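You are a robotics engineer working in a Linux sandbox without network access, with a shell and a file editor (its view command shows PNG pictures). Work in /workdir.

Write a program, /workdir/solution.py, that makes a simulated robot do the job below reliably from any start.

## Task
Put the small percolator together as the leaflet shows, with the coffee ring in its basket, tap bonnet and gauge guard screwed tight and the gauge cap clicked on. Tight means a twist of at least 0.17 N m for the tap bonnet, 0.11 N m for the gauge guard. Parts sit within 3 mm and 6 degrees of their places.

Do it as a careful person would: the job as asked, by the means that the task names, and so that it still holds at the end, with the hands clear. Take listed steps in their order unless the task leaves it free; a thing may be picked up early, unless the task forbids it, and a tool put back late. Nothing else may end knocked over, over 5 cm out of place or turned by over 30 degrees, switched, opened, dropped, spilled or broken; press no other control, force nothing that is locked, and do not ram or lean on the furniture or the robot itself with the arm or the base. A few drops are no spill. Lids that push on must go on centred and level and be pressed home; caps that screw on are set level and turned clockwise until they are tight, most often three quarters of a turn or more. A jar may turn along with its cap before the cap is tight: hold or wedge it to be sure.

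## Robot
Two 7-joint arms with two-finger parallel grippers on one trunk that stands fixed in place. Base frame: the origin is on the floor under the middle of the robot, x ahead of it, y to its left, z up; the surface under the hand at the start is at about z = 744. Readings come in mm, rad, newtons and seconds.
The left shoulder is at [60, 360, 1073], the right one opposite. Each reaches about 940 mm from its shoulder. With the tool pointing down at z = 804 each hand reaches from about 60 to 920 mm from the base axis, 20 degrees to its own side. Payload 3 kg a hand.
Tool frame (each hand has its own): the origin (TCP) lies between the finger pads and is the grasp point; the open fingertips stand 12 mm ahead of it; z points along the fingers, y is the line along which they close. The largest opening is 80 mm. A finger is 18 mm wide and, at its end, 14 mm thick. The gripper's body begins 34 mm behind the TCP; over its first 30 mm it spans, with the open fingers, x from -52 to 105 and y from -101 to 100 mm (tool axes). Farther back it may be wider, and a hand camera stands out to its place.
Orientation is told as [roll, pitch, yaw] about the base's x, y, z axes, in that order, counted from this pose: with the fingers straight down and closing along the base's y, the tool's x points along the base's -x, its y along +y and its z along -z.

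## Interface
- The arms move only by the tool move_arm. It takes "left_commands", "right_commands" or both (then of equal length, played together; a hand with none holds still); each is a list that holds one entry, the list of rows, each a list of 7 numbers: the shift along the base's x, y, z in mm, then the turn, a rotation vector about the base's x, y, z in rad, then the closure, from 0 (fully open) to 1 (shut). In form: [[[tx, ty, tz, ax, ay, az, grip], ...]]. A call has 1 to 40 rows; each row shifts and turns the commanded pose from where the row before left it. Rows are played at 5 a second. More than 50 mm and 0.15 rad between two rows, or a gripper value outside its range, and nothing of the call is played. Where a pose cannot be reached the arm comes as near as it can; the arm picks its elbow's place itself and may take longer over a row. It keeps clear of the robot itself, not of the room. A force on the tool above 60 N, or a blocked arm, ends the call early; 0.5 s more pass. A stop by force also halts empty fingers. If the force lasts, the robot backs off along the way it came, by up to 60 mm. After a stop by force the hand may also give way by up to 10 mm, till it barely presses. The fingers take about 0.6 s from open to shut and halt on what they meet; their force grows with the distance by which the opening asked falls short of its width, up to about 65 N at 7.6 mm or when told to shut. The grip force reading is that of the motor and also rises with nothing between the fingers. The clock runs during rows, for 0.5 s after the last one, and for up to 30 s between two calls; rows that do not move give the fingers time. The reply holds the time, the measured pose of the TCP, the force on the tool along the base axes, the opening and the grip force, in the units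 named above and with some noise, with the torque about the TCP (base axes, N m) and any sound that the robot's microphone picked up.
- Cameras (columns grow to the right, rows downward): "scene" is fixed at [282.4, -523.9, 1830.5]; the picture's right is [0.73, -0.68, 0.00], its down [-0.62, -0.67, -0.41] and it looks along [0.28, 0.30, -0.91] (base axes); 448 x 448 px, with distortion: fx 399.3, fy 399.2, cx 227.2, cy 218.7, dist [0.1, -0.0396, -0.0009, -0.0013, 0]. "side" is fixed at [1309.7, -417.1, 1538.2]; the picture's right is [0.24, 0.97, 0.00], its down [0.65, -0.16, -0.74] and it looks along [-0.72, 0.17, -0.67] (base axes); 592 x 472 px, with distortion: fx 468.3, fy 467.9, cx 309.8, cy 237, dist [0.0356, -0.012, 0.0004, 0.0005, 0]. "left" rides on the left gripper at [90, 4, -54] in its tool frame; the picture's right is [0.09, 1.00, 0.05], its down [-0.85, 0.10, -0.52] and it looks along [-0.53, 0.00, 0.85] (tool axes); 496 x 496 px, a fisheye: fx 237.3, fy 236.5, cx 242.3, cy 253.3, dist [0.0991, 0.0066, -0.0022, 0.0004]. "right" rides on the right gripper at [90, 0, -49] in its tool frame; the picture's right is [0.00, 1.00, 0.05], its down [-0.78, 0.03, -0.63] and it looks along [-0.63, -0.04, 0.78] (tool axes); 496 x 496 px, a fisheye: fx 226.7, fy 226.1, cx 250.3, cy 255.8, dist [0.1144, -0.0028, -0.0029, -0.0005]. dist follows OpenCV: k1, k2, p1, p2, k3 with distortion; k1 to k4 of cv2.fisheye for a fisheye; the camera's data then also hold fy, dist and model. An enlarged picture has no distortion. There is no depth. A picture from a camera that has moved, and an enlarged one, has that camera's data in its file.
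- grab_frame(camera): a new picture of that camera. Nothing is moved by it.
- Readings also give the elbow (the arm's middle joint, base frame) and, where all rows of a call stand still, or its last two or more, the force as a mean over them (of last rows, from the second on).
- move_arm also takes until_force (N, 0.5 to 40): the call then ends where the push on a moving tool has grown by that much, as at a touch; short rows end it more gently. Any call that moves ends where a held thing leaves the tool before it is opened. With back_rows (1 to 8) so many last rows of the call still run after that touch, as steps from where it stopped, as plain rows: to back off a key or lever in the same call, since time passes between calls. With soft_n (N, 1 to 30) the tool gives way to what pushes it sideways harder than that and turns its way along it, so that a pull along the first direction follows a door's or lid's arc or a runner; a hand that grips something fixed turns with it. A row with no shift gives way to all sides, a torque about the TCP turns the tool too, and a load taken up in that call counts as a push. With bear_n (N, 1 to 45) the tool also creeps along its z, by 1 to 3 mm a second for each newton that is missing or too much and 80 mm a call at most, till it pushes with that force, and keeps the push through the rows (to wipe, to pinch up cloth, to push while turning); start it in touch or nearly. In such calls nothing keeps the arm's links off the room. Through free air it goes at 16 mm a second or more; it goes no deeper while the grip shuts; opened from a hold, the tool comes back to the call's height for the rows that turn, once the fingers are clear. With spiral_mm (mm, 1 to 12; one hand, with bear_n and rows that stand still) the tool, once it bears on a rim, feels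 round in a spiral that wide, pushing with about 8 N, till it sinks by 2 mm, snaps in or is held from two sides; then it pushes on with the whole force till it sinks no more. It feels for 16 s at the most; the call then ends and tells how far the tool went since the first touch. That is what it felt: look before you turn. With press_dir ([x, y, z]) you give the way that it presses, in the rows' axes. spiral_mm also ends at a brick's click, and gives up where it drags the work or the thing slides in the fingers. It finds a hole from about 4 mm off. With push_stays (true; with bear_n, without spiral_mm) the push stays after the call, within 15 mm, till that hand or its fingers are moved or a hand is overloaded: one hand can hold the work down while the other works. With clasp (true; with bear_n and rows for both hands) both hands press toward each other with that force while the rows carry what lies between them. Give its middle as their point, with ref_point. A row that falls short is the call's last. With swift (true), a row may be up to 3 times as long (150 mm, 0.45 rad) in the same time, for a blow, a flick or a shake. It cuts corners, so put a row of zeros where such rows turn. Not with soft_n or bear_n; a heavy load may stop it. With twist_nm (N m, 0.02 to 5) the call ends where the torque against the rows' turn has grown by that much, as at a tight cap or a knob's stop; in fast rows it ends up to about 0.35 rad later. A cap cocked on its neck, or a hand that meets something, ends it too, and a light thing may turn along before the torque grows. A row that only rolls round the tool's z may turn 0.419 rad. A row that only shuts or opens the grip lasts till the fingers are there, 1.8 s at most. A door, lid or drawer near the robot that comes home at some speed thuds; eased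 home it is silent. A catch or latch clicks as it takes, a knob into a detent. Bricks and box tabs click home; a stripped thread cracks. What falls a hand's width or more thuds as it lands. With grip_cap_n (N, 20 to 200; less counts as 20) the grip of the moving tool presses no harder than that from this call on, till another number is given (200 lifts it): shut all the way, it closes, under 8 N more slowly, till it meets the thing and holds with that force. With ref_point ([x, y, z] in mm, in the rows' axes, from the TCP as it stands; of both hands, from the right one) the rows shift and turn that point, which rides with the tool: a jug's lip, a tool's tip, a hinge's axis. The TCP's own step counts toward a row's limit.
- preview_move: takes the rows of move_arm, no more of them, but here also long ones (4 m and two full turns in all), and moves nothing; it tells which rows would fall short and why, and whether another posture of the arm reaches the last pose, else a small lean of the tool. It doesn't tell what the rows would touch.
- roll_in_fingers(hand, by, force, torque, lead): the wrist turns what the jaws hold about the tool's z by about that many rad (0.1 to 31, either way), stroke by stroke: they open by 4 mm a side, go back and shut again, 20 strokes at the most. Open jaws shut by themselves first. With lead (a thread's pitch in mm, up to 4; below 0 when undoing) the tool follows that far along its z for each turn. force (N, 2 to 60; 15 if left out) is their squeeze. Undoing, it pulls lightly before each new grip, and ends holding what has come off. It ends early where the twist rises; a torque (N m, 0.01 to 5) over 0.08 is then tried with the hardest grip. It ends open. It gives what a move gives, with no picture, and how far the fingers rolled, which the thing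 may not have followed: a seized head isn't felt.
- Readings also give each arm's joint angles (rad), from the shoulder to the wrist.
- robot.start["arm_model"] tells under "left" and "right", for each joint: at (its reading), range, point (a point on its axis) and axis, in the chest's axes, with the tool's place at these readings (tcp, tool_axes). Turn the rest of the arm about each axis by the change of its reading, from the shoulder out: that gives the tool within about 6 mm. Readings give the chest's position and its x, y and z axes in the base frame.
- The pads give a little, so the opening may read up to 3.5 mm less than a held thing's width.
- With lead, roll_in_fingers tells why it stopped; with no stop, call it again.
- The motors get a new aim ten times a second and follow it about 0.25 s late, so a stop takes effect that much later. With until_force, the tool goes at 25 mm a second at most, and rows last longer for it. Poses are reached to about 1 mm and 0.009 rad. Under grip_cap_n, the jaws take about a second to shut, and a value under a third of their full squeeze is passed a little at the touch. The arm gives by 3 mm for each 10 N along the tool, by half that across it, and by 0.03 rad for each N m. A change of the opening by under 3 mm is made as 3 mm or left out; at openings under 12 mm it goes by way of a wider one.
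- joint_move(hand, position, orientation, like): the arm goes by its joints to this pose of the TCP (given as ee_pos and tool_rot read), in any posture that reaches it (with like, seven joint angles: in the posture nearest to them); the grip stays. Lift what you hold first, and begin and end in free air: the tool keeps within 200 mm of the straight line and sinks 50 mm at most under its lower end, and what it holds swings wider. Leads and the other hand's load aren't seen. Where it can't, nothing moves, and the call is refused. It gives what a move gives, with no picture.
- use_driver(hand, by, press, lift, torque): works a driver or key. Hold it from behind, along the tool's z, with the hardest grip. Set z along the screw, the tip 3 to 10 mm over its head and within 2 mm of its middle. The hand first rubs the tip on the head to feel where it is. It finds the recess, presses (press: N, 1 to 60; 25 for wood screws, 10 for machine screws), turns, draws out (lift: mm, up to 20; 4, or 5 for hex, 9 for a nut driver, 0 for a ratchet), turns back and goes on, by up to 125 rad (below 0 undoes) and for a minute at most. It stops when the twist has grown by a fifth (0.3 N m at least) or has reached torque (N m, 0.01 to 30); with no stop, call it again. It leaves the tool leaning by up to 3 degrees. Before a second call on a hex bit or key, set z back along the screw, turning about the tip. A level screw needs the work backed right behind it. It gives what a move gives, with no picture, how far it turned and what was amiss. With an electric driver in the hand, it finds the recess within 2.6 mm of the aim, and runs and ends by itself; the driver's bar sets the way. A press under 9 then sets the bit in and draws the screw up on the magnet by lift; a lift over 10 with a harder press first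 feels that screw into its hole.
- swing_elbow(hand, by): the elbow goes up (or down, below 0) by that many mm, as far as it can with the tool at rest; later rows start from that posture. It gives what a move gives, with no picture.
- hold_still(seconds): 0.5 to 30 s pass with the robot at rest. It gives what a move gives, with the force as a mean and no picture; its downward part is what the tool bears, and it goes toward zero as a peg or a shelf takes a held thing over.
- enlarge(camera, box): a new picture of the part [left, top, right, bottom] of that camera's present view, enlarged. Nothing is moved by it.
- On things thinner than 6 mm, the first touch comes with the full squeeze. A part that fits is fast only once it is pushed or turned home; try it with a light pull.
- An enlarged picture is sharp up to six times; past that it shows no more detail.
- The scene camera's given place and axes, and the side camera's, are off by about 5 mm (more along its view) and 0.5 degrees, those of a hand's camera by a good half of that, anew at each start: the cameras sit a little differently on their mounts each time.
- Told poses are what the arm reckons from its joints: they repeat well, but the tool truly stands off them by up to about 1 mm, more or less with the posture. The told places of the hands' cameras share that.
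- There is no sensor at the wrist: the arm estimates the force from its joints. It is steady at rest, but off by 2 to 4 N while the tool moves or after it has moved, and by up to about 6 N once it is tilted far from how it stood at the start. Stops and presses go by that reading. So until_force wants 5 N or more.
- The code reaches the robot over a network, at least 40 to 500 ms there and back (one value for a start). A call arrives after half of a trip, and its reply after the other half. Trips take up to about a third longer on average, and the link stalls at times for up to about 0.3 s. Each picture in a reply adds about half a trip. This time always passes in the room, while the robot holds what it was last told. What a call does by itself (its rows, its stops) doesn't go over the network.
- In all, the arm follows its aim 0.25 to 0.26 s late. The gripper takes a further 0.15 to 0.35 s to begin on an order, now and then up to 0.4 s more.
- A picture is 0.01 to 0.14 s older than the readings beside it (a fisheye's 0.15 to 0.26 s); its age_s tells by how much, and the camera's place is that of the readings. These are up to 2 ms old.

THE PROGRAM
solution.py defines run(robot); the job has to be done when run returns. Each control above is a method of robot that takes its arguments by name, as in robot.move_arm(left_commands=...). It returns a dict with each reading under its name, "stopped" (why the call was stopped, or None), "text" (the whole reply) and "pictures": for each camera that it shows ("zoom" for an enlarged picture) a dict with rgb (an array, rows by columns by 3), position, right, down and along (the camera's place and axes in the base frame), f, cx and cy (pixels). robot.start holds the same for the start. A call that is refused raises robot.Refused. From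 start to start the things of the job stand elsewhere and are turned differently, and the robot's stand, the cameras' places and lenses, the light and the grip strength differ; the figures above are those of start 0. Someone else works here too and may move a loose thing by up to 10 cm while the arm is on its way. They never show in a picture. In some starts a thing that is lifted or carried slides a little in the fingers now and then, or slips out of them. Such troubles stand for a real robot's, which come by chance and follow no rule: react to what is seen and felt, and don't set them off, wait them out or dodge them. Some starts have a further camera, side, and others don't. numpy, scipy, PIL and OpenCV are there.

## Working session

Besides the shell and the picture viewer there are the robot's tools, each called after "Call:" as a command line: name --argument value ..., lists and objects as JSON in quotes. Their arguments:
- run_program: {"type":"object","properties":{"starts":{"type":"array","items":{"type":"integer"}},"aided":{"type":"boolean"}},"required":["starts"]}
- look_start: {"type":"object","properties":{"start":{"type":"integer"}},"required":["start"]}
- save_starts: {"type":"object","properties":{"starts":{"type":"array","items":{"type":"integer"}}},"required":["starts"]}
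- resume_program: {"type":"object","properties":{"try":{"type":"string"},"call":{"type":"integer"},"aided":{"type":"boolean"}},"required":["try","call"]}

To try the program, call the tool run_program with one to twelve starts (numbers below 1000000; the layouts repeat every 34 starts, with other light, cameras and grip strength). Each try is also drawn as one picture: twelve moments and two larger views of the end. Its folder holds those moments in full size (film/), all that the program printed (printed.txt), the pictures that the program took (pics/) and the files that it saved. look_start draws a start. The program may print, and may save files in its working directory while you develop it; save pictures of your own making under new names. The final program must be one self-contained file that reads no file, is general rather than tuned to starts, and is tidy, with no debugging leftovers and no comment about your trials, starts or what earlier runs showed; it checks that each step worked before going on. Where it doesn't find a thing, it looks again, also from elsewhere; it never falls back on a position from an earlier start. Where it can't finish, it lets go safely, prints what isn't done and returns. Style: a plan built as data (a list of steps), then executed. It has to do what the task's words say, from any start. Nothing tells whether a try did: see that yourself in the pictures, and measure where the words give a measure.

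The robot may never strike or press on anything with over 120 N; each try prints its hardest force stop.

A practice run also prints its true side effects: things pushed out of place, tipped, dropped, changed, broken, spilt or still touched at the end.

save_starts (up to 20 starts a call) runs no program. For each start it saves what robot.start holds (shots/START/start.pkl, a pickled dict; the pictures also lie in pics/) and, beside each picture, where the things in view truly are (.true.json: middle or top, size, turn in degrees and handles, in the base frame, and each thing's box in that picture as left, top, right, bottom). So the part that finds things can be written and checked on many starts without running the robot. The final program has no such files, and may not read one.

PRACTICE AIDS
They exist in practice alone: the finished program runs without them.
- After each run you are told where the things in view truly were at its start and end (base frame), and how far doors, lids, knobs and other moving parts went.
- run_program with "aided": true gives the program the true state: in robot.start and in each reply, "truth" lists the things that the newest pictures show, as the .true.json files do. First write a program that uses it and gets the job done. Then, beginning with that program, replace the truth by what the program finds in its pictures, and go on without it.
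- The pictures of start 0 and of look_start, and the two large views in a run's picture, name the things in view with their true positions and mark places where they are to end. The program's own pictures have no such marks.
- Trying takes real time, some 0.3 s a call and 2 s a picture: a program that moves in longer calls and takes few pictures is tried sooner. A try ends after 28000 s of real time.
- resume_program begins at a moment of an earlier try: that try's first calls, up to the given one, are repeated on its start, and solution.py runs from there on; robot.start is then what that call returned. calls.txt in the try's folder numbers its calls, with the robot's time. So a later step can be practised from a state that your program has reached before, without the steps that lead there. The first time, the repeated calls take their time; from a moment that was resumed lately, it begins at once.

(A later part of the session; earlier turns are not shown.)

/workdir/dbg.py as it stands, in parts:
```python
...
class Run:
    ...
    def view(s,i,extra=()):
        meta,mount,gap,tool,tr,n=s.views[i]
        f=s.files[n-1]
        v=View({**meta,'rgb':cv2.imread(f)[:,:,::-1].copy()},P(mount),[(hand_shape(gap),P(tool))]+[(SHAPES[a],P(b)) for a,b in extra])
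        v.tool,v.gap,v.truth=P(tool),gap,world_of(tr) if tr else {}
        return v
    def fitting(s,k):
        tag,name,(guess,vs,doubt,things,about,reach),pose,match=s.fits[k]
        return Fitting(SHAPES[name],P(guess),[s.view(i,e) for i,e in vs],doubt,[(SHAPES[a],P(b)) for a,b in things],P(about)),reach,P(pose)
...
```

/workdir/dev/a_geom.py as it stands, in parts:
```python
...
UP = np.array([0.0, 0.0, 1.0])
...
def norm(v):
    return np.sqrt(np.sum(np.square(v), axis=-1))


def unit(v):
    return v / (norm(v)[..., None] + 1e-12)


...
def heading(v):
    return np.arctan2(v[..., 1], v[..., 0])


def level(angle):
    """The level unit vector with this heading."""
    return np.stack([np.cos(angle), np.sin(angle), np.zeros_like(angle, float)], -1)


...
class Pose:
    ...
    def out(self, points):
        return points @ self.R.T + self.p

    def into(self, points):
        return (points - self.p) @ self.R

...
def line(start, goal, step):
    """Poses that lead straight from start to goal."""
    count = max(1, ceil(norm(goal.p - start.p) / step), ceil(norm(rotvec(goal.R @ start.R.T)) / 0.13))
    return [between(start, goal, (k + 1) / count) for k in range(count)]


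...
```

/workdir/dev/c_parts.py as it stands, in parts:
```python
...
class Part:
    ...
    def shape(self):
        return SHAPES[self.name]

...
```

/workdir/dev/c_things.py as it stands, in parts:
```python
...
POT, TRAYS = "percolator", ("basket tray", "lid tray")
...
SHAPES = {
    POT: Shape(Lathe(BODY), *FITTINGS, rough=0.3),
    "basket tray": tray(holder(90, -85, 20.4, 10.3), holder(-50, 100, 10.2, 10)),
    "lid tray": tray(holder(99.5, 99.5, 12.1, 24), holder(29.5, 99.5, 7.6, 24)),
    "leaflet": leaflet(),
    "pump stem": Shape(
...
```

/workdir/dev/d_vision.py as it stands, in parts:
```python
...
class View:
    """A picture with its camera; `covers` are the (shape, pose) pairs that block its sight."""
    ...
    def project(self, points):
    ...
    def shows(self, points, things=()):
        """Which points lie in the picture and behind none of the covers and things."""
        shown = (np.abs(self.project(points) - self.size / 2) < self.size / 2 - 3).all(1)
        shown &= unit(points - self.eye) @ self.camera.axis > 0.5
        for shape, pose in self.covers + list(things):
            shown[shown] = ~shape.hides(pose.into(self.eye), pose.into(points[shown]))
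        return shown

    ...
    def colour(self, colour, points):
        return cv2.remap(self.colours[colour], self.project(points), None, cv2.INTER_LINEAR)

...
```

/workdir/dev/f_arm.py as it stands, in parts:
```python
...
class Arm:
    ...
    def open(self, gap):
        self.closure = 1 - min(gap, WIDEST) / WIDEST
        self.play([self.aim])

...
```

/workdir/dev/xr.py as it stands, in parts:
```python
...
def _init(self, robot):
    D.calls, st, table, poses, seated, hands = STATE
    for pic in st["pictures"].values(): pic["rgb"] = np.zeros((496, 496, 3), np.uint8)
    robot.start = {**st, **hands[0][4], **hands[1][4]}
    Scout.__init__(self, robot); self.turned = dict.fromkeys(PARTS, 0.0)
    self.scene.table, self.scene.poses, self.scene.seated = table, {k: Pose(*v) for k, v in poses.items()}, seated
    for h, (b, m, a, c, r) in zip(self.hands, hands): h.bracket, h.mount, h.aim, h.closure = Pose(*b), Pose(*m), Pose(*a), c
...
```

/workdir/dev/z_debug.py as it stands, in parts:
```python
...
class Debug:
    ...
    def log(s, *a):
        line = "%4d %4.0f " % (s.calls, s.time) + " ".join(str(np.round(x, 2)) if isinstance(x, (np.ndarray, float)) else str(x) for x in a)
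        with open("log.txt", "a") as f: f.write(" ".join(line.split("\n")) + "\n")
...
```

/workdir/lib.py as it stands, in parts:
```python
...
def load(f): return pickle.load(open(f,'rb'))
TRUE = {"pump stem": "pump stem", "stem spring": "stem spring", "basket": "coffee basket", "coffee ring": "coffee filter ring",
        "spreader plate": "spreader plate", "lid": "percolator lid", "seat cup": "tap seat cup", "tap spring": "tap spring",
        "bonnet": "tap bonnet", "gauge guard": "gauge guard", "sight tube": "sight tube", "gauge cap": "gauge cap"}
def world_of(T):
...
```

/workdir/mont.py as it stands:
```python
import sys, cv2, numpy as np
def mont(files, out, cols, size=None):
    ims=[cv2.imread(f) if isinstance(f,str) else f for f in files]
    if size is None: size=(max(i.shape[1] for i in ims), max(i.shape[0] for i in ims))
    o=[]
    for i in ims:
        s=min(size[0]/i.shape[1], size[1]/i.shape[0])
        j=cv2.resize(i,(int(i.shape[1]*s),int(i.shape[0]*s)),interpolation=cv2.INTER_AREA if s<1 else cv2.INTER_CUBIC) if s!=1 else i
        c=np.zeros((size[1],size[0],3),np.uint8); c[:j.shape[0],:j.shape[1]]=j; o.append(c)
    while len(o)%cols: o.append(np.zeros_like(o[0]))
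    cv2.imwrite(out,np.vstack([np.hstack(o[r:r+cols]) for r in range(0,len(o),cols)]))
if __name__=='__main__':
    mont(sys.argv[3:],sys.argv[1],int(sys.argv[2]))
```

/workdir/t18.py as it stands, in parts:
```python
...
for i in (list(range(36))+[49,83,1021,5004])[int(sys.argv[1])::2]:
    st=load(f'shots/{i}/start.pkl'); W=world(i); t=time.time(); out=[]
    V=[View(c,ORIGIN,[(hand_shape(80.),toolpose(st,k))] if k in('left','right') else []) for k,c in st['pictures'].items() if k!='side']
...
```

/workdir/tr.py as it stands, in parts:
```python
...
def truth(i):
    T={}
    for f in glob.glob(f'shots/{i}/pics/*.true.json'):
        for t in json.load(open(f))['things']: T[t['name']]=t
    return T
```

```bash
cd /workdir && export OMP_NUM_THREADS=1 OPENBLAS_NUM_THREADS=1 && cat dbg.py | head -40; COLS=3 SIZE=400 python3 dbg.py 054_start116:33,45,48,195,265,280
```

```text
from lib import *
def P(f): return None if f is None else Pose(*f)
class Run:
    def __init__(s,d):
        s.d=d if d.startswith('runs') else glob.glob(f'runs/{d}')[0]
        s.views,s.fits=load(s.d+'/debug.pkl')
        num=lambda g:int(os.path.basename(g).split('_')[0])
        s.files=sorted([g for g in glob.glob(s.d+'/pics/*.png') if num(g)],key=num)
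    def view(s,i,extra=()):
        meta,mount,gap,tool,tr,n=s.views[i]
        f=s.files[n-1]
        v=View({**meta,'rgb':cv2.imread(f)[:,:,::-1].copy()},P(mount),[(hand_shape(gap),P(tool))]+[(SHAPES[a],P(b)) for a,b in extra])
        v.tool,v.gap,v.truth=P(tool),gap,world_of(tr) if tr else {}
        return v
    def fitting(s,k):
        tag,name,(guess,vs,doubt,things,about,reach),pose,match=s.fits[k]
        return Fitting(SHAPES[name],P(guess),[s.view(i,e) for i,e in vs],doubt,[(SHAPES[a],P(b)) for a,b in things],P(about)),reach,P(pose)
    def pic(s,k,crop=25,pose=None,which=-1,bare=False):
        F,reach,p=s.fitting(k); v=F.views[which]
        im=draw(v,[] if bare else [(F.shape,pose or p)],1,F.things,crop).copy()
        cv2.putText(im,f'#{k} {s.fits[k][0]} {s.fits[k][4]:.2f}',(3,14),0,.5,(0,255,255),1); return im
if __name__=='__main__':
    ims=[]; crop=int(os.environ.get('CROP',40)); size=int(os.environ.get('SIZE',330))
    for a in sys.argv[1:]:
        d,ks=a.split(':'); r=Run(d)
        ims+=[r.pic(int(k.rstrip('b')),crop,bare=k.endswith('b')) for k in ks.split(',')]
    mont(ims,'v/dbg.png',min(len(ims),int(os.environ.get('COLS',4))),(size,size))
```

View /workdir/v/dbg.png

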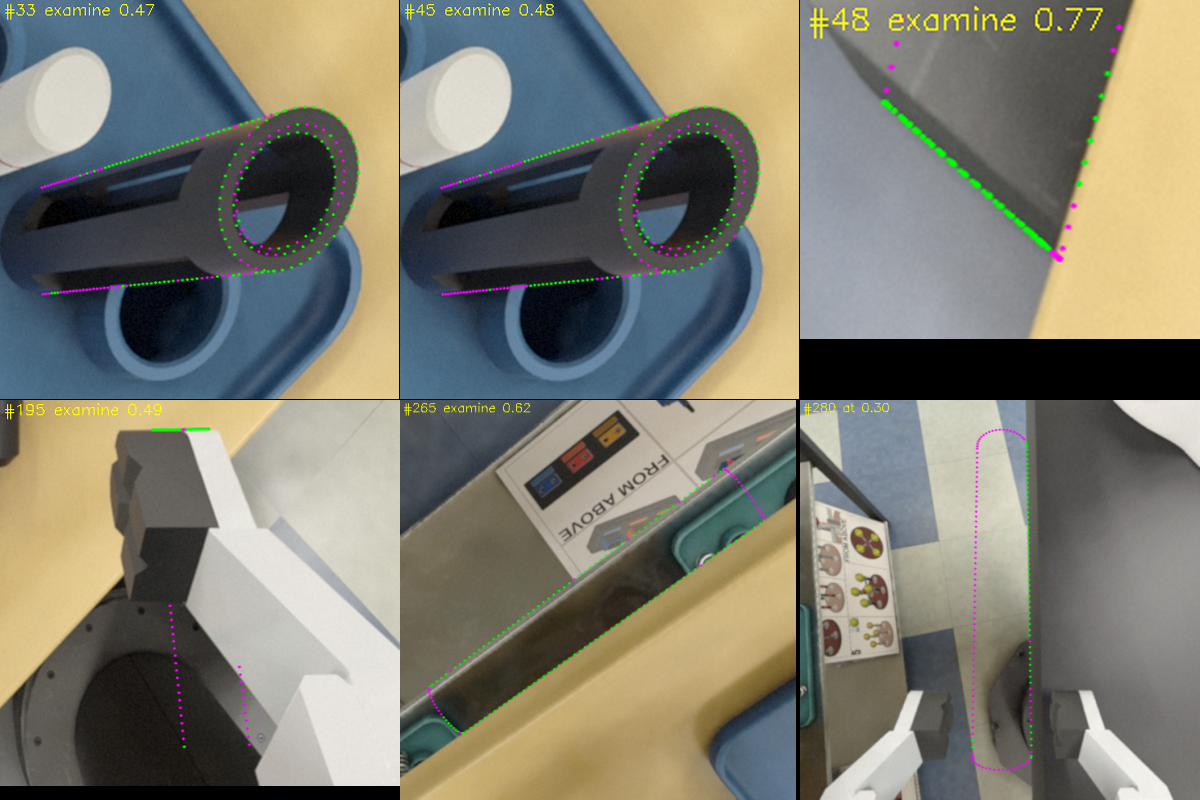

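```bash
cd /workdir && cat lib.py | head -70; ls shots | tr '\n' ' '; cat dev/c_parts.py
```

```text
import pickle,glob,time,sys,json,os
from mont import mont
from tr import truth
for f in os.environ.get('PARTS','a_geom b_kin c_shapes c_things c_parts d_vision d_hand e_plan g_scene h_planner').split():
    exec(compile(open(f'dev/{f}.py').read(),f'dev/{f}.py','exec'))
class _D:
    def __getattr__(s,n): return lambda *a,**k: None
D=_D()
np.set_printoptions(suppress=True,precision=2,linewidth=200)
def load(f): return pickle.load(open(f,'rb'))
TRUE = {"pump stem": "pump stem", "stem spring": "stem spring", "basket": "coffee basket", "coffee ring": "coffee filter ring",
        "spreader plate": "spreader plate", "lid": "percolator lid", "seat cup": "tap seat cup", "tap spring": "tap spring",
        "bonnet": "tap bonnet", "gauge guard": "gauge guard", "sight tube": "sight tube", "gauge cap": "gauge cap"}
def world_of(T):
    if isinstance(T,list): T={t['name']:t for t in T}
    W = {}
    for n, m in TRUE.items():
        if m in T:
            t = T[m]
            R = turn(rad(t["yaw"]) * UP) @ turn(vec(0, rad(t["tilt"]), 0))
            W[n] = Pose(vec(*t["centre"]) - R[:, 2] * t["size"][2] / 2, R)
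    if "small percolator" in T:
        t = T["small percolator"]; a = rad(t["yaw"])
        W["percolator"] = upright((t["centre"][0] - 28.5 * sin(a), t["centre"][1] + 28.5 * cos(a), t["foot_top_z"][0]), a - pi / 2)
    for n in ("basket tray", "lid tray"):
        if n in T:
            W[n] = upright((*T[n]["centre"][:2], T[n]["foot_top_z"][0]), rad(T[n]["yaw"]+90))
    if "percolator leaflet" in T:
        t = T["percolator leaflet"]; a = rad(t["yaw"] + 90)
        W["leaflet"] = upright(vec(*t["centre"][:2], t["foot_top_z"][0]) - 96 * level(a), a)
    return W
def draw(view,items,s=1,things=(),crop=None,gamma=.75):
    im=cv2.resize((255*(view.rgb[:,:,::-1]/255.)**gamma).astype(np.uint8),None,fx=s,fy=s,interpolation=cv2.INTER_CUBIC); U=[]
    for shape,pose in items:
        p,t,_=edges_in_sight(shape,pose,view,things)
        if not len(p): continue
        m=view.match(pose.out(p)[None],(t@pose.R.T)[None],.3*view.scale(pose.p))[0]
        for u,k in zip(view.project(pose.out(p)),m):
            cv2.circle(im,tuple(int(v) for v in np.rint(((u+.5)*s-.5)*8)),int(6*max(1,s*.7)),(0,255,0) if k>.35 else (255,0,255),-1,cv2.LINE_AA,3); U.append(u*s)
    if crop and U:
        U=np.array(U); c=(U.min(0)+U.max(0))/2; h=(U.max(0)-U.min(0)).max()/2+crop*s; a=np.maximum(c-h,0).astype(int); b=(c+h).astype(int); im=im[a[1]:b[1],a[0]:b[0]]
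    return im
def cont(view):
    return cv2.cvtColor((255*norm(view.contours)).astype(np.uint8),cv2.COLOR_GRAY2BGR)
def toolpose(st,h): return Pose(np.array(st[h+'_ee_pos'],float),Rotation.from_euler('xyz',st[h+'_tool_rot']).as_matrix()@TOOL_DOWN)
def survey(i):
    D=load(f'runs/010_start{i}/survey.pkl'); V={}
    for h in ('left','right'):
        m,q=find_mount([View(D[f'{h}_fin{s}'][0]) for s in (1,-1)],toolpose(D[h+'_0'][1],h),80.)
        for k,(c,st) in D.items():
            if k.startswith(h): V[k]=View(c,m,[(hand_shape(80.),toolpose(st,h))])
        V[h]=(m,q)
    return V
SURVEYS=[0,1,4,9,12,13,14,16,21,27,29,31]
def closeups():
    out=[]
    for i in (8,28,6,14):
        D=load(f'runs/015_start{i}/views.pkl'); M={}
        for h in ('left','right'):
            M[h],q=find_mount([View(D[f'{h}_fin{s}'][0]) for s in (1,-1)],toolpose(D[h+'_0'][1],h),80.)
        for k,(c,st,T,h) in D.items():
            if k.endswith(':z'):
                cov=[(hand_shape(80.),toolpose(st,h))]; f=D.get(k[:-1]+'f')
                out.append((i,k.split(':')[1],View(c,M[h],cov),f and View(f[0],M[h],cov),world_of(T)))
    return out
def others(W,*n): return [(SHAPES[k],p) for k,p in W.items() if k not in n]
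def spinfit(shape,pose,V,doubt,th,reach):
    d=list(doubt); 
    if shape.spins>1 and pose.lean<.5: d[5]=.5
    return max((Fitting(shape,pose@upright((0,0,0),k*2*pi/shape.spins),V,d,th).solve(reach) for k in range(shape.spins)),key=lambda f:f.match)
0 1 10 1021 11 12 13 14 15 16 17 18 19 2 20 21 22 23 24 25 26 27 28 29 3 30 31 32 33 34 35 4 49 5 5004 6 7 8 83 9 @dataclass(frozen=True)
class Part:
    """How a part is handled. Heights are those of its foot over the pot's foot."""
    name: str
    tray: int            # the tray at which it is sought first
    width: float         # its width between the fingers
    bite: float          # how far over its foot the fingertips hold it
    seat: np.ndarray     # its axis in the pot's frame
    onto: str            # the thing on which it is centred
    entry: float         # where it meets that thing
    inside: float        # once it is this low, it has found its way in
    home: float          # where it ends
    drop: float = 2.0    # how far over its home it may be let go where the hand has no room
    thread: float = 0.0  # how far it sinks as it is screwed on
    push: bool = False   # it has to be pressed home
    click: bool = False  # and clicks then
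    soft: bool = False   # it is of rubber: the fingers press it flat, and it slides home when twisted
    tippy: bool = False  # it lies on its side as readily as it stands
    aside: float = 0.0   # how far off its axis it is held
    slack: float = 2.8   # how far off its place it can be found when it is in
    flats: int = 0       # how many flats its wall has
    play: float = 16.0   # by how much the fingers open wider to take it

    @property
    def shape(self):
        return SHAPES[self.name]

    @property
    def rest(self):
        return self.home + self.thread


PARTS = {part.name: part for part in (
    Part("pump stem", 0, 10, 135, AXIS, POT, 72, 64.5, 62, drop=10),
    Part("stem spring", 0, 17.7, 3, AXIS, "pump stem", 211.7, 200, 133, drop=62, play=11),
    Part("basket", 0, 18, 36, AXIS, "pump stem", 211.7, 185, 149.5, drop=30),
    Part("coffee ring", 1, 34.5, 3.6, AXIS, "basket", 211.7, 216, 151, drop=66, aside=31.7, slack=9.5, flats=12, play=13),
    Part("spreader plate", 0, 27, 6, AXIS, "basket", 211.7, 195, 192),
    Part("lid", 1, 32.6, 31, AXIS, POT, 223.2, 222.2, 217.5, push=True),
    Part("seat cup", 0, 8, 28, TAP, POT, 97.4, 95, 74, push=True, soft=True),
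    Part("tap spring", 0, 14.8, 2.5, TAP, "seat cup", 111.8, 107, 90, drop=13, play=11),
    Part("bonnet", 0, 34.5, 11, TAP, POT, 111.8, 95.3, 89, thread=4.4, tippy=True),
    Part("gauge guard", 1, 21.7, 105, GAUGE, POT, 88.3, 87.9, 82.5, thread=4.5),
    Part("sight tube", 1, 13, 118, GAUGE, "gauge guard", 207.1, 110, 90.5, drop=12),
    Part("gauge cap", 1, 29.5, 7, GAUGE, "gauge guard", 217.1, 210.5, 199.5, push=True, click=True, slack=8))}
```

```bash
cd /workdir && export OMP_NUM_THREADS=1 OPENBLAS_NUM_THREADS=1 && cat tr.py; cat > t41.py <<'E'
from lib import *
ims=[]
for i in range(34):
    st=load(f'shots/{i}/start.pkl'); W=world_of(truth(i))
    if not all(t in W for t in TRAYS):
        print(i,'missing'); continue
    a,b=W[TRAYS[0]].p,W[TRAYS[1]].p; c=(a+b)/2; v=unit(a-b); u=np.cross(v,UP)
    X,Y=np.meshgrid(np.arange(450,-450,-5.),np.arange(750,-750,-5.),indexing='ij')
    P=c+X[...,None]*u+Y[...,None]*v
    V=View(st['pictures']['scene'])
    im=cv2.remap(V.rgb,V.project(P),None,cv2.INTER_LINEAR)[:,:,::-1].copy()
    for x in (-200,0,200): cv2.line(im,(0,int((450-x)/5)),(299,int((450-x)/5)),(0,255,255),1)
    cv2.putText(im,f'{i} {np.degrees(heading(u)):.0f}',(3,14),0,.5,(0,255,0),1)
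    ims.append(im)
mont(ims,'v/dbg.png',5,(300,180))
E
python3 t41.py
```

```text
import pickle, json, glob, numpy as np
def truth(i):
    T={}
    for f in glob.glob(f'shots/{i}/pics/*.true.json'):
        for t in json.load(open(f))['things']: T[t['name']]=t
    return T
3 missing
12 missing
13 missing
17 missing
19 missing
25 missing
30 missing
```

View /workdir/v/dbg.png

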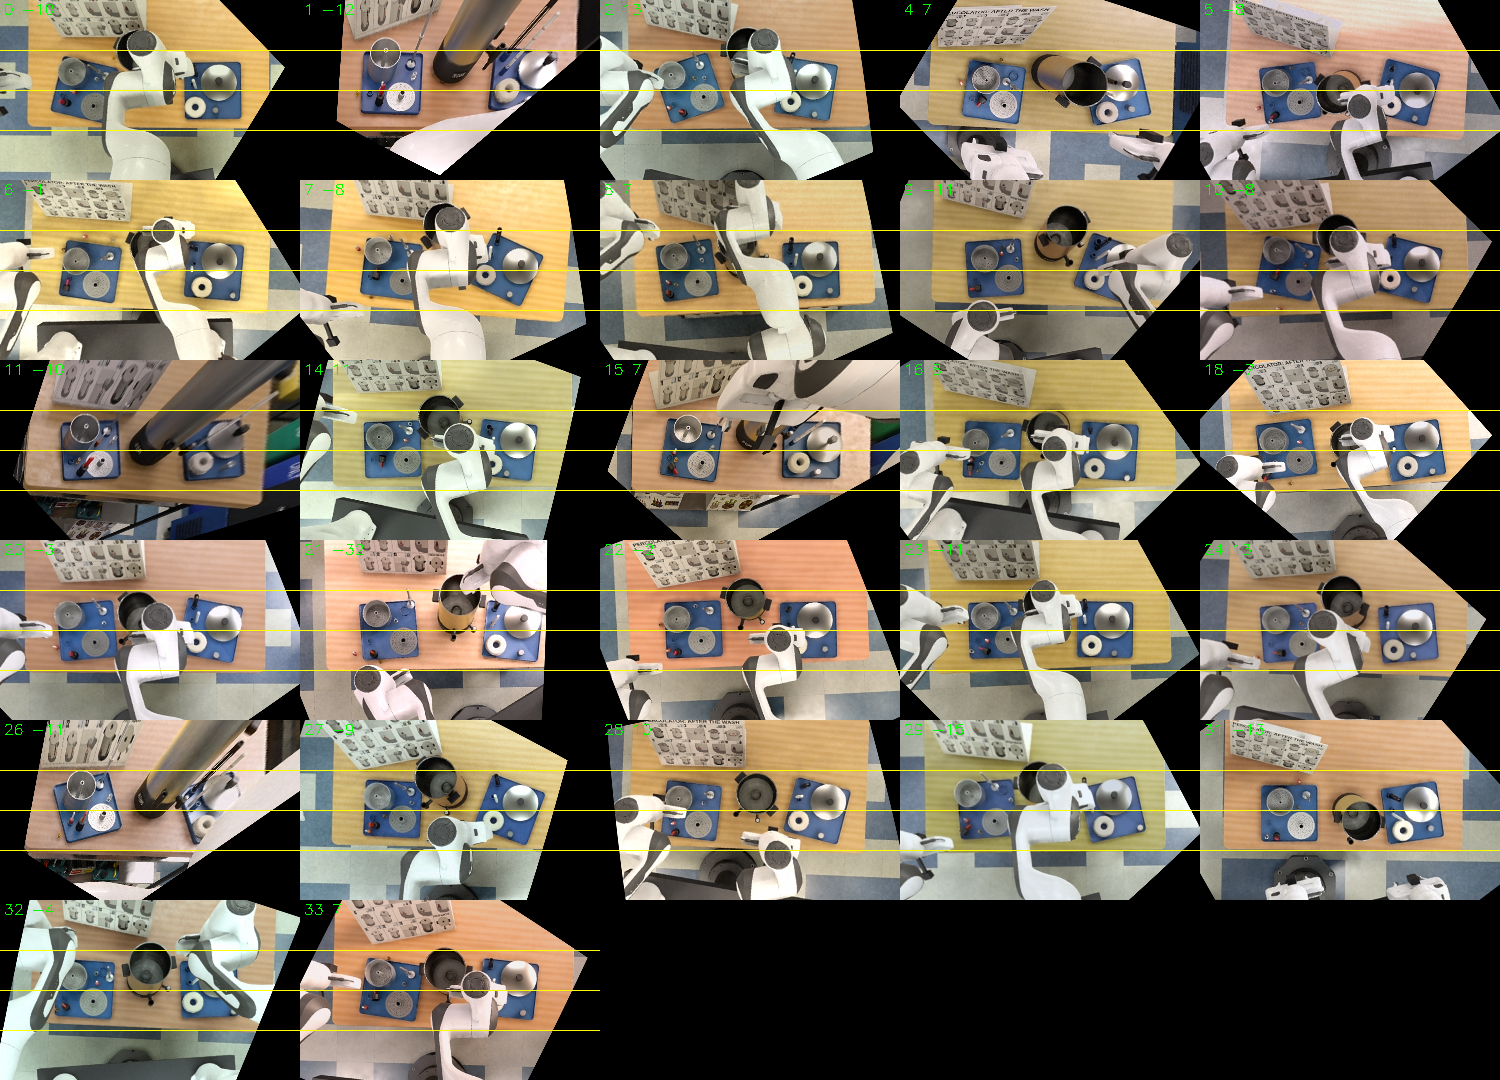

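```bash
cd /workdir && export OMP_NUM_THREADS=1 OPENBLAS_NUM_THREADS=1 && cat dev/z_debug.py | head -80; ls runs | wc -l; ls runs/054_start116
```

```text
import pickle, traceback
np.set_printoptions(suppress=True)
TRUE = {"pump stem": "pump stem", "stem spring": "stem spring", "basket": "coffee basket", "coffee ring": "coffee filter ring",
        "spreader plate": "spreader plate", "lid": "percolator lid", "seat cup": "tap seat cup", "tap spring": "tap spring",
        "bonnet": "tap bonnet", "gauge guard": "gauge guard", "sight tube": "sight tube", "gauge cap": "gauge cap"}
def world_of(T):
    W = {}
    for n, m in TRUE.items():
        if m in T:
            t = T[m]
            R = turn(rad(t["yaw"]) * UP) @ turn(vec(0, rad(t["tilt"]) * (t["tilt"] > 25), 0))
            W[n] = Pose(vec(*t["centre"]) - R[:, 2] * t["size"][2] / 2, R)
    if "small percolator" in T:
        t = T["small percolator"]; a = rad(t["yaw"])
        W["percolator"] = upright((t["centre"][0] - 28.5 * sin(a), t["centre"][1] + 28.5 * cos(a), t["foot_top_z"][0]), a - pi / 2)
    for n in TRAYS:
        if n in T: W[n] = upright((*T[n]["centre"][:2], T[n]["foot_top_z"][0]), rad(T[n]["yaw"] + 90))
    return W
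def flat(p): return None if p is None else (p.p, p.R)
class Debug:
    def __init__(s): s.lines, s.T, s.time, s.calls, s.views, s.fits, s.last, s.raw = [], {}, 0.0, 0, {}, [], None, {}
    def wrap(s, robot):
        s.states = {}
        class Proxy:
            start, Refused = robot.start, robot.Refused
            def __getattr__(_, name):
                def call(**k):
                    r = getattr(robot, name)(**k); s.calls += 1; s.last = r
                    s.time = r.get("time", s.time)
                    if r.get("pictures"): s.T.update({t["name"]: t for t in r.get("truth") or []})
                    return r
                return call
        s.T.update({t["name"]: t for t in robot.start.get("truth") or []})
        return Proxy()
    def log(s, *a):
        line = "%4d %4.0f " % (s.calls, s.time) + " ".join(str(np.round(x, 2)) if isinstance(x, (np.ndarray, float)) else str(x) for x in a)
        with open("log.txt", "a") as f: f.write(" ".join(line.split("\n")) + "\n")
    def dump(s, job, step):
        st = {k: v for k, v in job.robot.start.items() if k in ("arm_model", "chest axes", "chest position")}
        st["pictures"] = {h.side: {k: v for k, v in job.robot.start["pictures"][h.side].items() if k != "rgb"} for h in job.hands}
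        sc = job.scene
        s.states[step[:2]] = (s.calls, st, sc.table, {k: flat(v) for k, v in sc.poses.items()}, list(sc.seated),
                              [(flat(h.bracket), flat(h.mount), flat(h.aim), h.closure, {k: v for k, v in h.reply.items() if k.startswith(h.side) or k == "stopped"}) for h in job.hands])
    def acted(s, arm, control, k):
        r = arm.reply; heard = [l for l in r["text"].split("\n") if l.startswith("heard")]
        if r["stopped"] or heard: s.log("   >", control, str(r["stopped"])[:300], *heard)
    def shot(s, hand, view):
        pic = list(s.last["pictures"].values())[0]; view.id = s.calls
        s.views[view.id] = ({k: v for k, v in pic.items() if k != "rgb"}, flat(hand.mount), round(hand.gap), flat(view.tool), s.last.get("truth"), len(s.views) + 1)
    def fit(s, tag, name, fit, guess, tool=None, at=None):
        W = world_of(s.T); at = SHAPES[name].height / 2 * UP if at is None else at
        R = np.eye(3) if tool is None else turn(stance_of(tool).yaw * UP)
        err = "err %s" % np.round((fit.pose.out(at) - W[name].out(at)) @ R, 1) if name in W else ""
        s.log("   ", tag, name, "m %.2f s %.2f" % (fit.match, fit.sight), "d", np.round((fit.pose.out(at) - guess.out(at)) @ R, 1), "lean %.1f" % np.degrees(fit.pose.lean), err, "#%d" % len(s.fits))
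        s.fits.append((tag, name, s.raw.get(id(fit), (None, None))[1], flat(fit.pose), fit.match)); s.raw.clear()
    def truly(s, part):
        W = world_of(s.T)
        if part.name in W and POT in W:
            t = s.T[TRUE[part.name]]; s.log("   TRUE", W[POT].into(W[part.name].p) - part.seat, "tilt", t["tilt"], "yaw", t["yaw"], "pot", W[POT].p, s.T["small percolator"]["yaw"])
    def scene(s, scene):
        W = world_of(s.T); s.log("SCENE table", scene.table, *["%s %s" % (n, np.round(p.p - W[n].p, 1) if n in W else np.round(p.p)) for n, p in scene.poses.items()])
D = Debug()
NAMES = {id(v): k for k, v in SHAPES.items()}
_solve = Fitting.solve
def solve(self, reach):
    fit = _solve(self, reach)
    D.raw[id(fit)] = fit, (flat(self.about @ self.within), [(getattr(v, "id", None), [(NAMES[id(a)], flat(b)) for a, b in v.covers[1:]]) for v in self.views], self.doubt,
                      [(NAMES[id(a)], flat(b)) for a, b in self.things], flat(self.about), reach)
    return fit
Fitting.solve = solve
_run = run
def run(robot):
    try: _run(robot)
    except Exception: print(traceback.format_exc()[-900:]); D.log(traceback.format_exc())
    D.log("END"); pickle.dump((D.views, D.fits), open("debug.pkl", "wb")); pickle.dump(D.states, open("states.pkl", "wb"))
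161
calls.txt
debug.pkl
film
film.png
log.txt
pics
printed.txt
solution.py
states.pkl
```

```bash
cd /workdir && export OMP_NUM_THREADS=1 OPENBLAS_NUM_THREADS=1 && cat > t42.py <<'E'
from lib import *
rows=[]
for d in sorted(glob.glob('runs/0[3-9]*/debug.pkl')):
    try: views,fits=load(d)
    except Exception as e: continue
    seen={}; T={}
    for i in sorted(views):
        tr=views[i][4]
        for t in tr or []:
            T.setdefault(t['name'],t); seen.setdefault(t['name'],set()).add(tuple(t['centre']))
    if not all(t in T for t in TRAYS): continue
    a,b=[np.array(T[t]['centre']) for t in TRAYS]; z=a[2]-6; a[2]=b[2]=0; c=(a+b)/2; v=unit(a-b); u=np.cross(v,UP)
    for n,m in TRUE.items():
        for p in seen.get(m,()):
            if p[2]<z+40: rows.append(((np.array(p)-c)@u,(np.array(p)-c)@v,n,d.split('/')[1],norm(a-b)/2))
rows.sort(); print(len(rows))
for r in rows[:14]+rows[-5:]: print(np.round(r[:2]),*r[2:])
rows.sort(key=lambda r:abs(r[1])-r[4])
for r in rows[-8:]: print(np.round(r[:2]),*r[2:])
E
python3 t42.py; df -h /workdir | tail -1
```

```text
1165
[-200.  338.] seat cup 035_start10 298.1949865440397
[-200.  338.] seat cup 048_start112 298.1949865440397
[-172.  301.] tap spring 040_start18 321.08137597811555
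[-172.  301.] tap spring 041_start52 321.08137597811555
[-172.  301.] tap spring 042_start52 321.08137597811555
[-172.  301.] tap spring 054_start120 321.08137597811555
[-157.  349.] tap spring 042_start55 307.29342654863285
[-141.  389.] tap spring 041_start75 287.0931904451933
[-141.  389.] tap spring 042_start75 287.0931904451933
[-141.  389.] tap spring 048_start109 287.0931904451933
[-140.  386.] stem spring 031_start39 289.9137802864845
[-140.  386.] stem spring 032_start39 289.9137802864845
[-140.  386.] stem spring 048_start107 289.9137802864845
[-140.  385.] stem spring 031_start39 289.9137802864845
[175. 331.] seat cup 042_start40 307.5329250665691
[175. 330.] seat cup 042_start40 307.5329250665691
[175. 330.] seat cup 048_start108 307.5329250665691
[175. 330.] seat cup 048_start108 307.5329250665691
[182.  77.] stem spring 031_start59 307.119683511168
[-119.  476.] seat cup 042_start55 307.29342654863285
[ 41. 440.] tap spring 040_start23 270.93587802282667
[ 40. 440.] tap spring 040_start23 270.93587802282667
[ -6. 469.] tap spring 054_start115 299.0054347332169
[ -7. 469.] tap spring 054_start115 299.0054347332169
[ 25. 483.] tap spring 042_start35 305.8778350910703
[ 26. 484.] tap spring 042_start35 305.8778350910703
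[ -1. 501.] seat cup 040_start30 272.2590678012396
/dev/vda        252G   11G   72G  13% /
```

```bash
cd /workdir && export OMP_NUM_THREADS=1 OPENBLAS_NUM_THREADS=1 && cat dev/a_geom.py | sed -n 1,142p | grep -n "^def \|^class \|^import\|^from\|    def " | tr '\n' ';'; cat > t43.py <<'E'
from dbg import *
def footing(shape,pose,view,things,trays,table):
    cloud=pose.out(shape.cloud); ways=level(np.arange(24)*pi/12)
    ring=cloud[(cloud@ways.T).argmax(0)]+9*ways; ring[:,2]=table
    off=np.min([np.abs(t.into(ring)[:,:2]).max(1)-138 for t in trays],0)
    shown=view.shows(ring+2*UP,[*things,(shape,pose)])&(off>16)
    c=view.colour('warm',ring[None])[0]
    return 1-np.sum((1-c)*shown)/24, shown.sum()
for d in sorted(glob.glob('runs/04[28]*/debug.pkl')+glob.glob('runs/05[14]*/debug.pkl')):
    r=Run(os.path.dirname(d))
    for k,(tag,name,raw,pose,m) in enumerate(r.fits):
        if tag=='examine' and m>0.35 and raw:
            trays=[P(b) for a,b in raw[3] if a in TRAYS]; p=P(pose)
            if min(np.abs(t.into(p.out(SHAPES[name].middle))[:2]).max() for t in trays)<138: continue
            F,reach,p=r.fitting(k); v=F.views[0]
            e=norm(v.truth[name].out(F.shape.middle)-p.out(F.shape.middle)) if name in v.truth else 999
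            f,n=footing(F.shape,p,v,F.things,trays,trays[0].p[2])
            print(r.d[5:],k,name,'m %.2f'%m,'TRUE' if e<25 else 'false','%.2f'%f,n)
E
python3 t43.py > t43.txt; grep TRUE t43.txt | awk '{print $(NF-1)}' | sort -n | tr '\n' ' '; echo; grep false t43.txt
```

```text
6:import re;7:import time;8:from contextlib import contextmanager, nullcontext, suppress;9:from copy import copy;10:from dataclasses import dataclass, field, replace;11:from functools import cached_property, lru_cache;12:from itertools import islice;13:from math import atan2, ceil, cos, pi, radians as rad, sin;15:import cv2;16:import numpy as np;17:from scipy.spatial import cKDTree;18:from scipy.spatial.transform import Rotation;21:class Trouble(Exception):;25:class PotGone(Trouble):;29:class DeadEnd(Trouble):;39:def vec(*values):;43:def norm(v):;47:def unit(v):;51:def wrap(angle):;55:def heading(v):;59:def level(angle):;64:def turn(rotvec):;69:def rotvec(matrix):;73:def apply(matrix, v):;77:def attitude(angles):;82:def lattice(*axes):;86:def span(low, high, step):;90:def box_points(low, high, step):;97:class Pose:;101:    def __matmul__(self, other):;104:    def inverse(self):;107:    def out(self, points):;110:    def into(self, points):;113:    def shifted(self, shift):;117:    def axis(self):;121:    def lean(self):;125:def between(start, goal, share):;129:def line(start, goal, step):;135:def fallen(pose):;139:def upright(p, yaw=0.0):;0.67 0.71 0.83 0.83 0.91 0.91 0.92 0.92 0.95 0.96 0.96 0.97 0.97 0.97 0.97 0.97 0.98 0.99 1.00 1.00 1.00 1.00 1.00 1.00 1.00 1.00 1.00 1.00 1.00 1.00 1.00 1.00 1.00 1.00 1.00 1.00 1.00 1.00 1.00 1.00 1.00 1.00 1.00 1.00 1.00 1.00 1.00 1.00 1.00 1.00 1.00 1.00 1.00 1.00 1.00 1.00 1.00 1.00 1.00 1.00 1.00 1.00 1.00 1.00 1.00 1.00 1.00 1.00 1.00 1.00 1.00 1.00 1.00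 1.00 1.00 1.00 1.00 1.00 1.00 1.00 1.00 1.00 1.00 1.00 1.00 1.00 1.00 1.00 1.00 1.00 1.00 1.00 1.00 1.00 1.00 1.00 1.00 1.00 1.00 1.00 1.00 1.00 1.00 1.00 1.00 1.00 1.00 1.00 1.00 1.00 1.00 1.00 1.00 1.00 1.00 1.00 1.00 1.00 1.00 1.00 1.00 1.00 1.00 1.00 1.00 1.00 1.00 1.00 1.00 1.00 1.00 1.00 1.00 1.00 
042_start35 26 gauge cap m 0.46 false 0.72 17
042_start50 28 gauge guard m 0.43 false 0.81 11
042_start75 17 tap spring m 0.59 false 1.00 11
042_start97 33 sight tube m 0.49 false 0.61 24
042_start97 34 sight tube m 0.42 false 0.64 19
042_start97 35 sight tube m 0.49 false 0.63 24
042_start97 39 gauge guard m 0.40 false 0.66 17
042_start97 40 gauge guard m 0.39 false 0.71 16
048_start109 26 sight tube m 0.49 false 0.60 24
048_start109 27 sight tube m 0.49 false 0.61 24
048_start109 32 gauge guard m 0.55 false 0.87 18
048_start109 33 gauge guard m 0.54 false 0.87 18
048_start111 24 sight tube m 0.46 false 0.64 19
048_start111 25 sight tube m 0.45 false 0.70 18
048_start111 65 pump stem m 0.40 false 1.00 0
051_start110 272 gauge cap m 0.48 false 0.96 4
051_start110 278 gauge cap m 0.47 false 0.69 15
051_start110 279 gauge cap m 0.42 false 0.52 19
051_start110 284 gauge cap m 0.45 false 0.64 13
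051_start110 285 gauge cap m 0.49 false 0.50 21
051_start110 286 gauge cap m 0.46 false 0.97 22
051_start110 289 gauge cap m 0.40 false 0.81 19
051_start110 295 gauge cap m 0.51 false 0.78 22
051_start110 298 gauge cap m 0.39 false 0.99 19
051_start110 300 gauge cap m 0.58 false 1.00 12
051_start110 301 gauge cap m 0.54 false 0.99 12
051_start110 302 gauge cap m 0.53 false 0.98 13
054_start116 30 sight tube m 0.42 false 0.66 22
054_start116 43 gauge cap m 0.44 false 0.23 24
054_start116 44 gauge cap m 0.42 false 0.58 24
054_start116 48 gauge guard m 0.77 false 0.71 12
054_start116 95 gauge guard m 0.41 false 0.98 10
054_start116 98 gauge guard m 0.45 false 0.88 18
054_start116 195 gauge guard m 0.49 false 1.00 12
054_start116 256 gauge guard m 0.39 false 0.84 18
054_start116 262 gauge guard m 0.40 false 0.56 20
054_start116 265 gauge guard m 0.62 false 0.63 24
054_start116 272 gauge guard m 0.40 false 0.87 24
054_start116 278 gauge guard m 0.67 false 0.29 24
054_start116 292 gauge guard m 0.57 false 0.59 17
054_start116 293 gauge guard m 0.39 false 0.57 14
054_start116 300 gauge guard m 0.53 false 0.58 21
054_start116 302 gauge guard m 0.36 false 0.62 24
054_start116 317 gauge guard m 0.44 false 0.38 24
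054_start116 318 gauge guard m 0.49 false 0.65 23
054_start116 319 gauge guard m 0.53 false 0.91 23
054_start116 329 gauge guard m 0.63 false 0.68 24
054_start116 331 gauge guard m 0.37 false 0.54 24
054_start116 336 gauge guard m 0.69 false 0.90 20
054_start116 339 gauge guard m 0.39 false 0.73 19
054_start116 342 gauge guard m 0.37 false 0.48 24
054_start116 343 gauge guard m 0.35 false 0.46 23
054_start116 344 gauge guard m 0.35 false 0.25 22
```

```bash
cd /workdir && export OMP_NUM_THREADS=1 OPENBLAS_NUM_THREADS=1 && grep TRUE t43.txt | awk '$(NF-1)<0.9'; COLS=4 SIZE=300 CROP=70 python3 dbg.py 054_start116:336,319 048_start109:32 051_start110:300,286,295 042_start75:17 054_start116:98
```

```text
048_start106 115 seat cup m 0.70 TRUE 0.83 15
048_start106 117 tap spring m 0.48 TRUE 0.83 12
048_start106 166 tap spring m 0.47 TRUE 0.71 12
054_start115 113 seat cup m 0.58 TRUE 0.67 20
```

View /workdir/v/dbg.png

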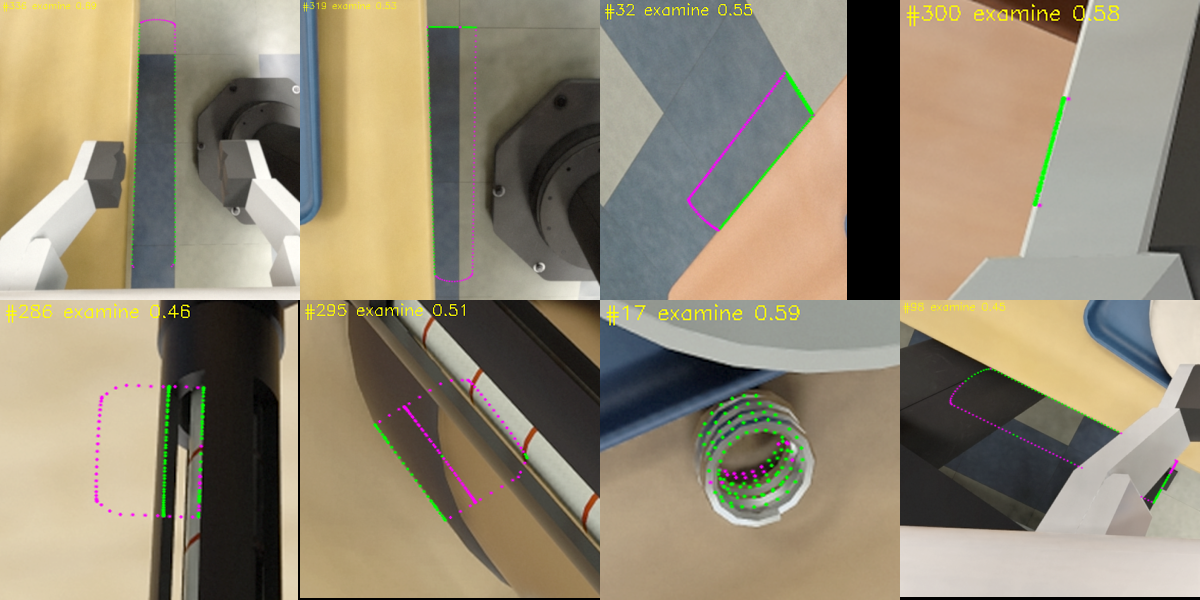

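```bash
cd /workdir && export OMP_NUM_THREADS=1 OPENBLAS_NUM_THREADS=1 && python3 - <<'E'
s=open('t43.py').read()
s=s.replace("""    c=view.colour('warm',ring[None])[0]
    return 1-np.sum((1-c)*shown)/24, shown.sum()""","""    if shown.sum()<3: return 1,0
    r,_,b=np.log(cv2.remap(cv2.blur(view.rgb,(5,5)),view.project(ring[None,shown]),None,cv2.INTER_LINEAR)[0].T+8.)
    return 1-np.sum(r-b<max(0.05,0.6*np.percentile(r-b,85)))/(shown.sum()+4), shown.sum()""")
open('t43.py','w').write(s)
E
python3 t43.py > t43.txt; grep TRUE t43.txt | awk '$(NF-1)<0.95'; echo; grep false t43.txt | awk '{print $1,$2,$4,$(NF-3),$(NF-1),$NF}' | tr '\n' ';'
```

```text
042_start35 125 tap spring m 0.67 TRUE 0.39 14
042_start40 31 stem spring m 0.65 TRUE 0.92 20
042_start40 99 tap spring m 0.43 TRUE 0.46 9
042_start48 120 tap spring m 0.77 TRUE 0.47 13
042_start55 60 tap spring m 0.59 TRUE 0.92 9
042_start65 15 seat cup m 0.80 TRUE 0.94 13
042_start75 38 seat cup m 0.77 TRUE 0.71 3
048_start105 14 stem spring m 0.56 TRUE 0.94 12
048_start106 65 tap spring m 0.74 TRUE 0.37 15
048_start106 72 tap spring m 0.74 TRUE 0.37 15
048_start106 115 seat cup m 0.70 TRUE 0.79 15
048_start106 117 tap spring m 0.48 TRUE 0.75 12
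048_start106 150 tap spring m 0.50 TRUE 0.89 14
048_start106 161 tap spring m 0.53 TRUE 0.94 12
048_start106 166 tap spring m 0.47 TRUE 0.50 12
048_start108 33 stem spring m 0.61 TRUE 0.92 22
048_start108 97 tap spring m 0.52 TRUE 0.54 9
048_start108 111 tap spring m 0.51 TRUE 0.93 10
048_start108 169 tap spring m 0.68 TRUE 0.92 8
048_start109 45 stem spring m 0.61 TRUE 0.71 10
048_start109 89 seat cup m 0.83 TRUE 0.92 8
048_start127 30 stem spring m 0.68 TRUE 0.76 21
054_start115 108 seat cup m 0.72 TRUE 0.87 19
054_start115 113 seat cup m 0.58 TRUE 0.67 20
054_start115 115 tap spring m 0.49 TRUE 0.90 16

042_start35 26 cap 0.46 0.62 17;042_start50 28 guard 0.43 0.53 11;042_start75 17 spring 0.59 1.00 11;042_start97 33 tube 0.49 0.54 24;042_start97 34 tube 0.42 0.48 19;042_start97 35 tube 0.49 0.54 24;042_start97 39 guard 0.40 0.48 17;042_start97 40 guard 0.39 0.50 16;048_start109 26 tube 0.49 0.57 24;048_start109 27 tube 0.49 0.57 24;048_start109 32 guard 0.55 0.68 18;048_start109 33 guard 0.54 0.73 18;048_start111 24 tube 0.46 0.48 19;048_start111 25 tube 0.45 0.50 18;048_start111 65 stem 0.40 1.00 0;051_start110 272 cap 0.48 0.88 4;051_start110 278 cap 0.47 0.79 15;051_start110 279 cap 0.42 0.70 19;051_start110 284 cap 0.45 0.88 13;051_start110 285 cap 0.49 0.68 21;051_start110 286 cap 0.46 0.85 22;051_start110 289 cap 0.40 0.74 19;051_start110 295 cap 0.51 0.62 22;051_start110 298 cap 0.39 0.91 19;051_start110 300 cap 0.58 1.00 12;051_start110 301 cap 0.54 0.94 12;051_start110 302 cap 0.53 0.88 13;054_start116 30 tube 0.42 0.58 22;054_start116 43 cap 0.44 0.57 24;054_start116 44 cap 0.42 0.54 24;054_start116 48 guard 0.77 0.56 12;054_start116 95 guard 0.41 0.86 10;054_start116 98 guard 0.45 0.73 18;054_start116 195 guard 0.49 1.00 12;054_start116 256 guard 0.39 0.55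 18;054_start116 262 guard 0.40 0.50 20;054_start116 265 guard 0.62 0.36 24;054_start116 272 guard 0.40 0.46 24;054_start116 278 guard 0.67 0.86 24;054_start116 292 guard 0.57 0.76 17;054_start116 293 guard 0.39 0.39 14;054_start116 300 guard 0.53 0.52 21;054_start116 302 guard 0.36 0.50 24;054_start116 317 guard 0.44 0.36 24;054_start116 318 guard 0.49 0.78 23;054_start116 319 guard 0.53 0.56 23;054_start116 329 guard 0.63 0.79 24;054_start116 331 guard 0.37 0.68 24;054_start116 336 guard 0.69 0.50 20;054_start116 339 guard 0.39 0.70 19;054_start116 342 guard 0.37 0.36 24;054_start116 343 guard 0.35 0.33 23;054_start116 344 guard 0.35 0.50 22;
```

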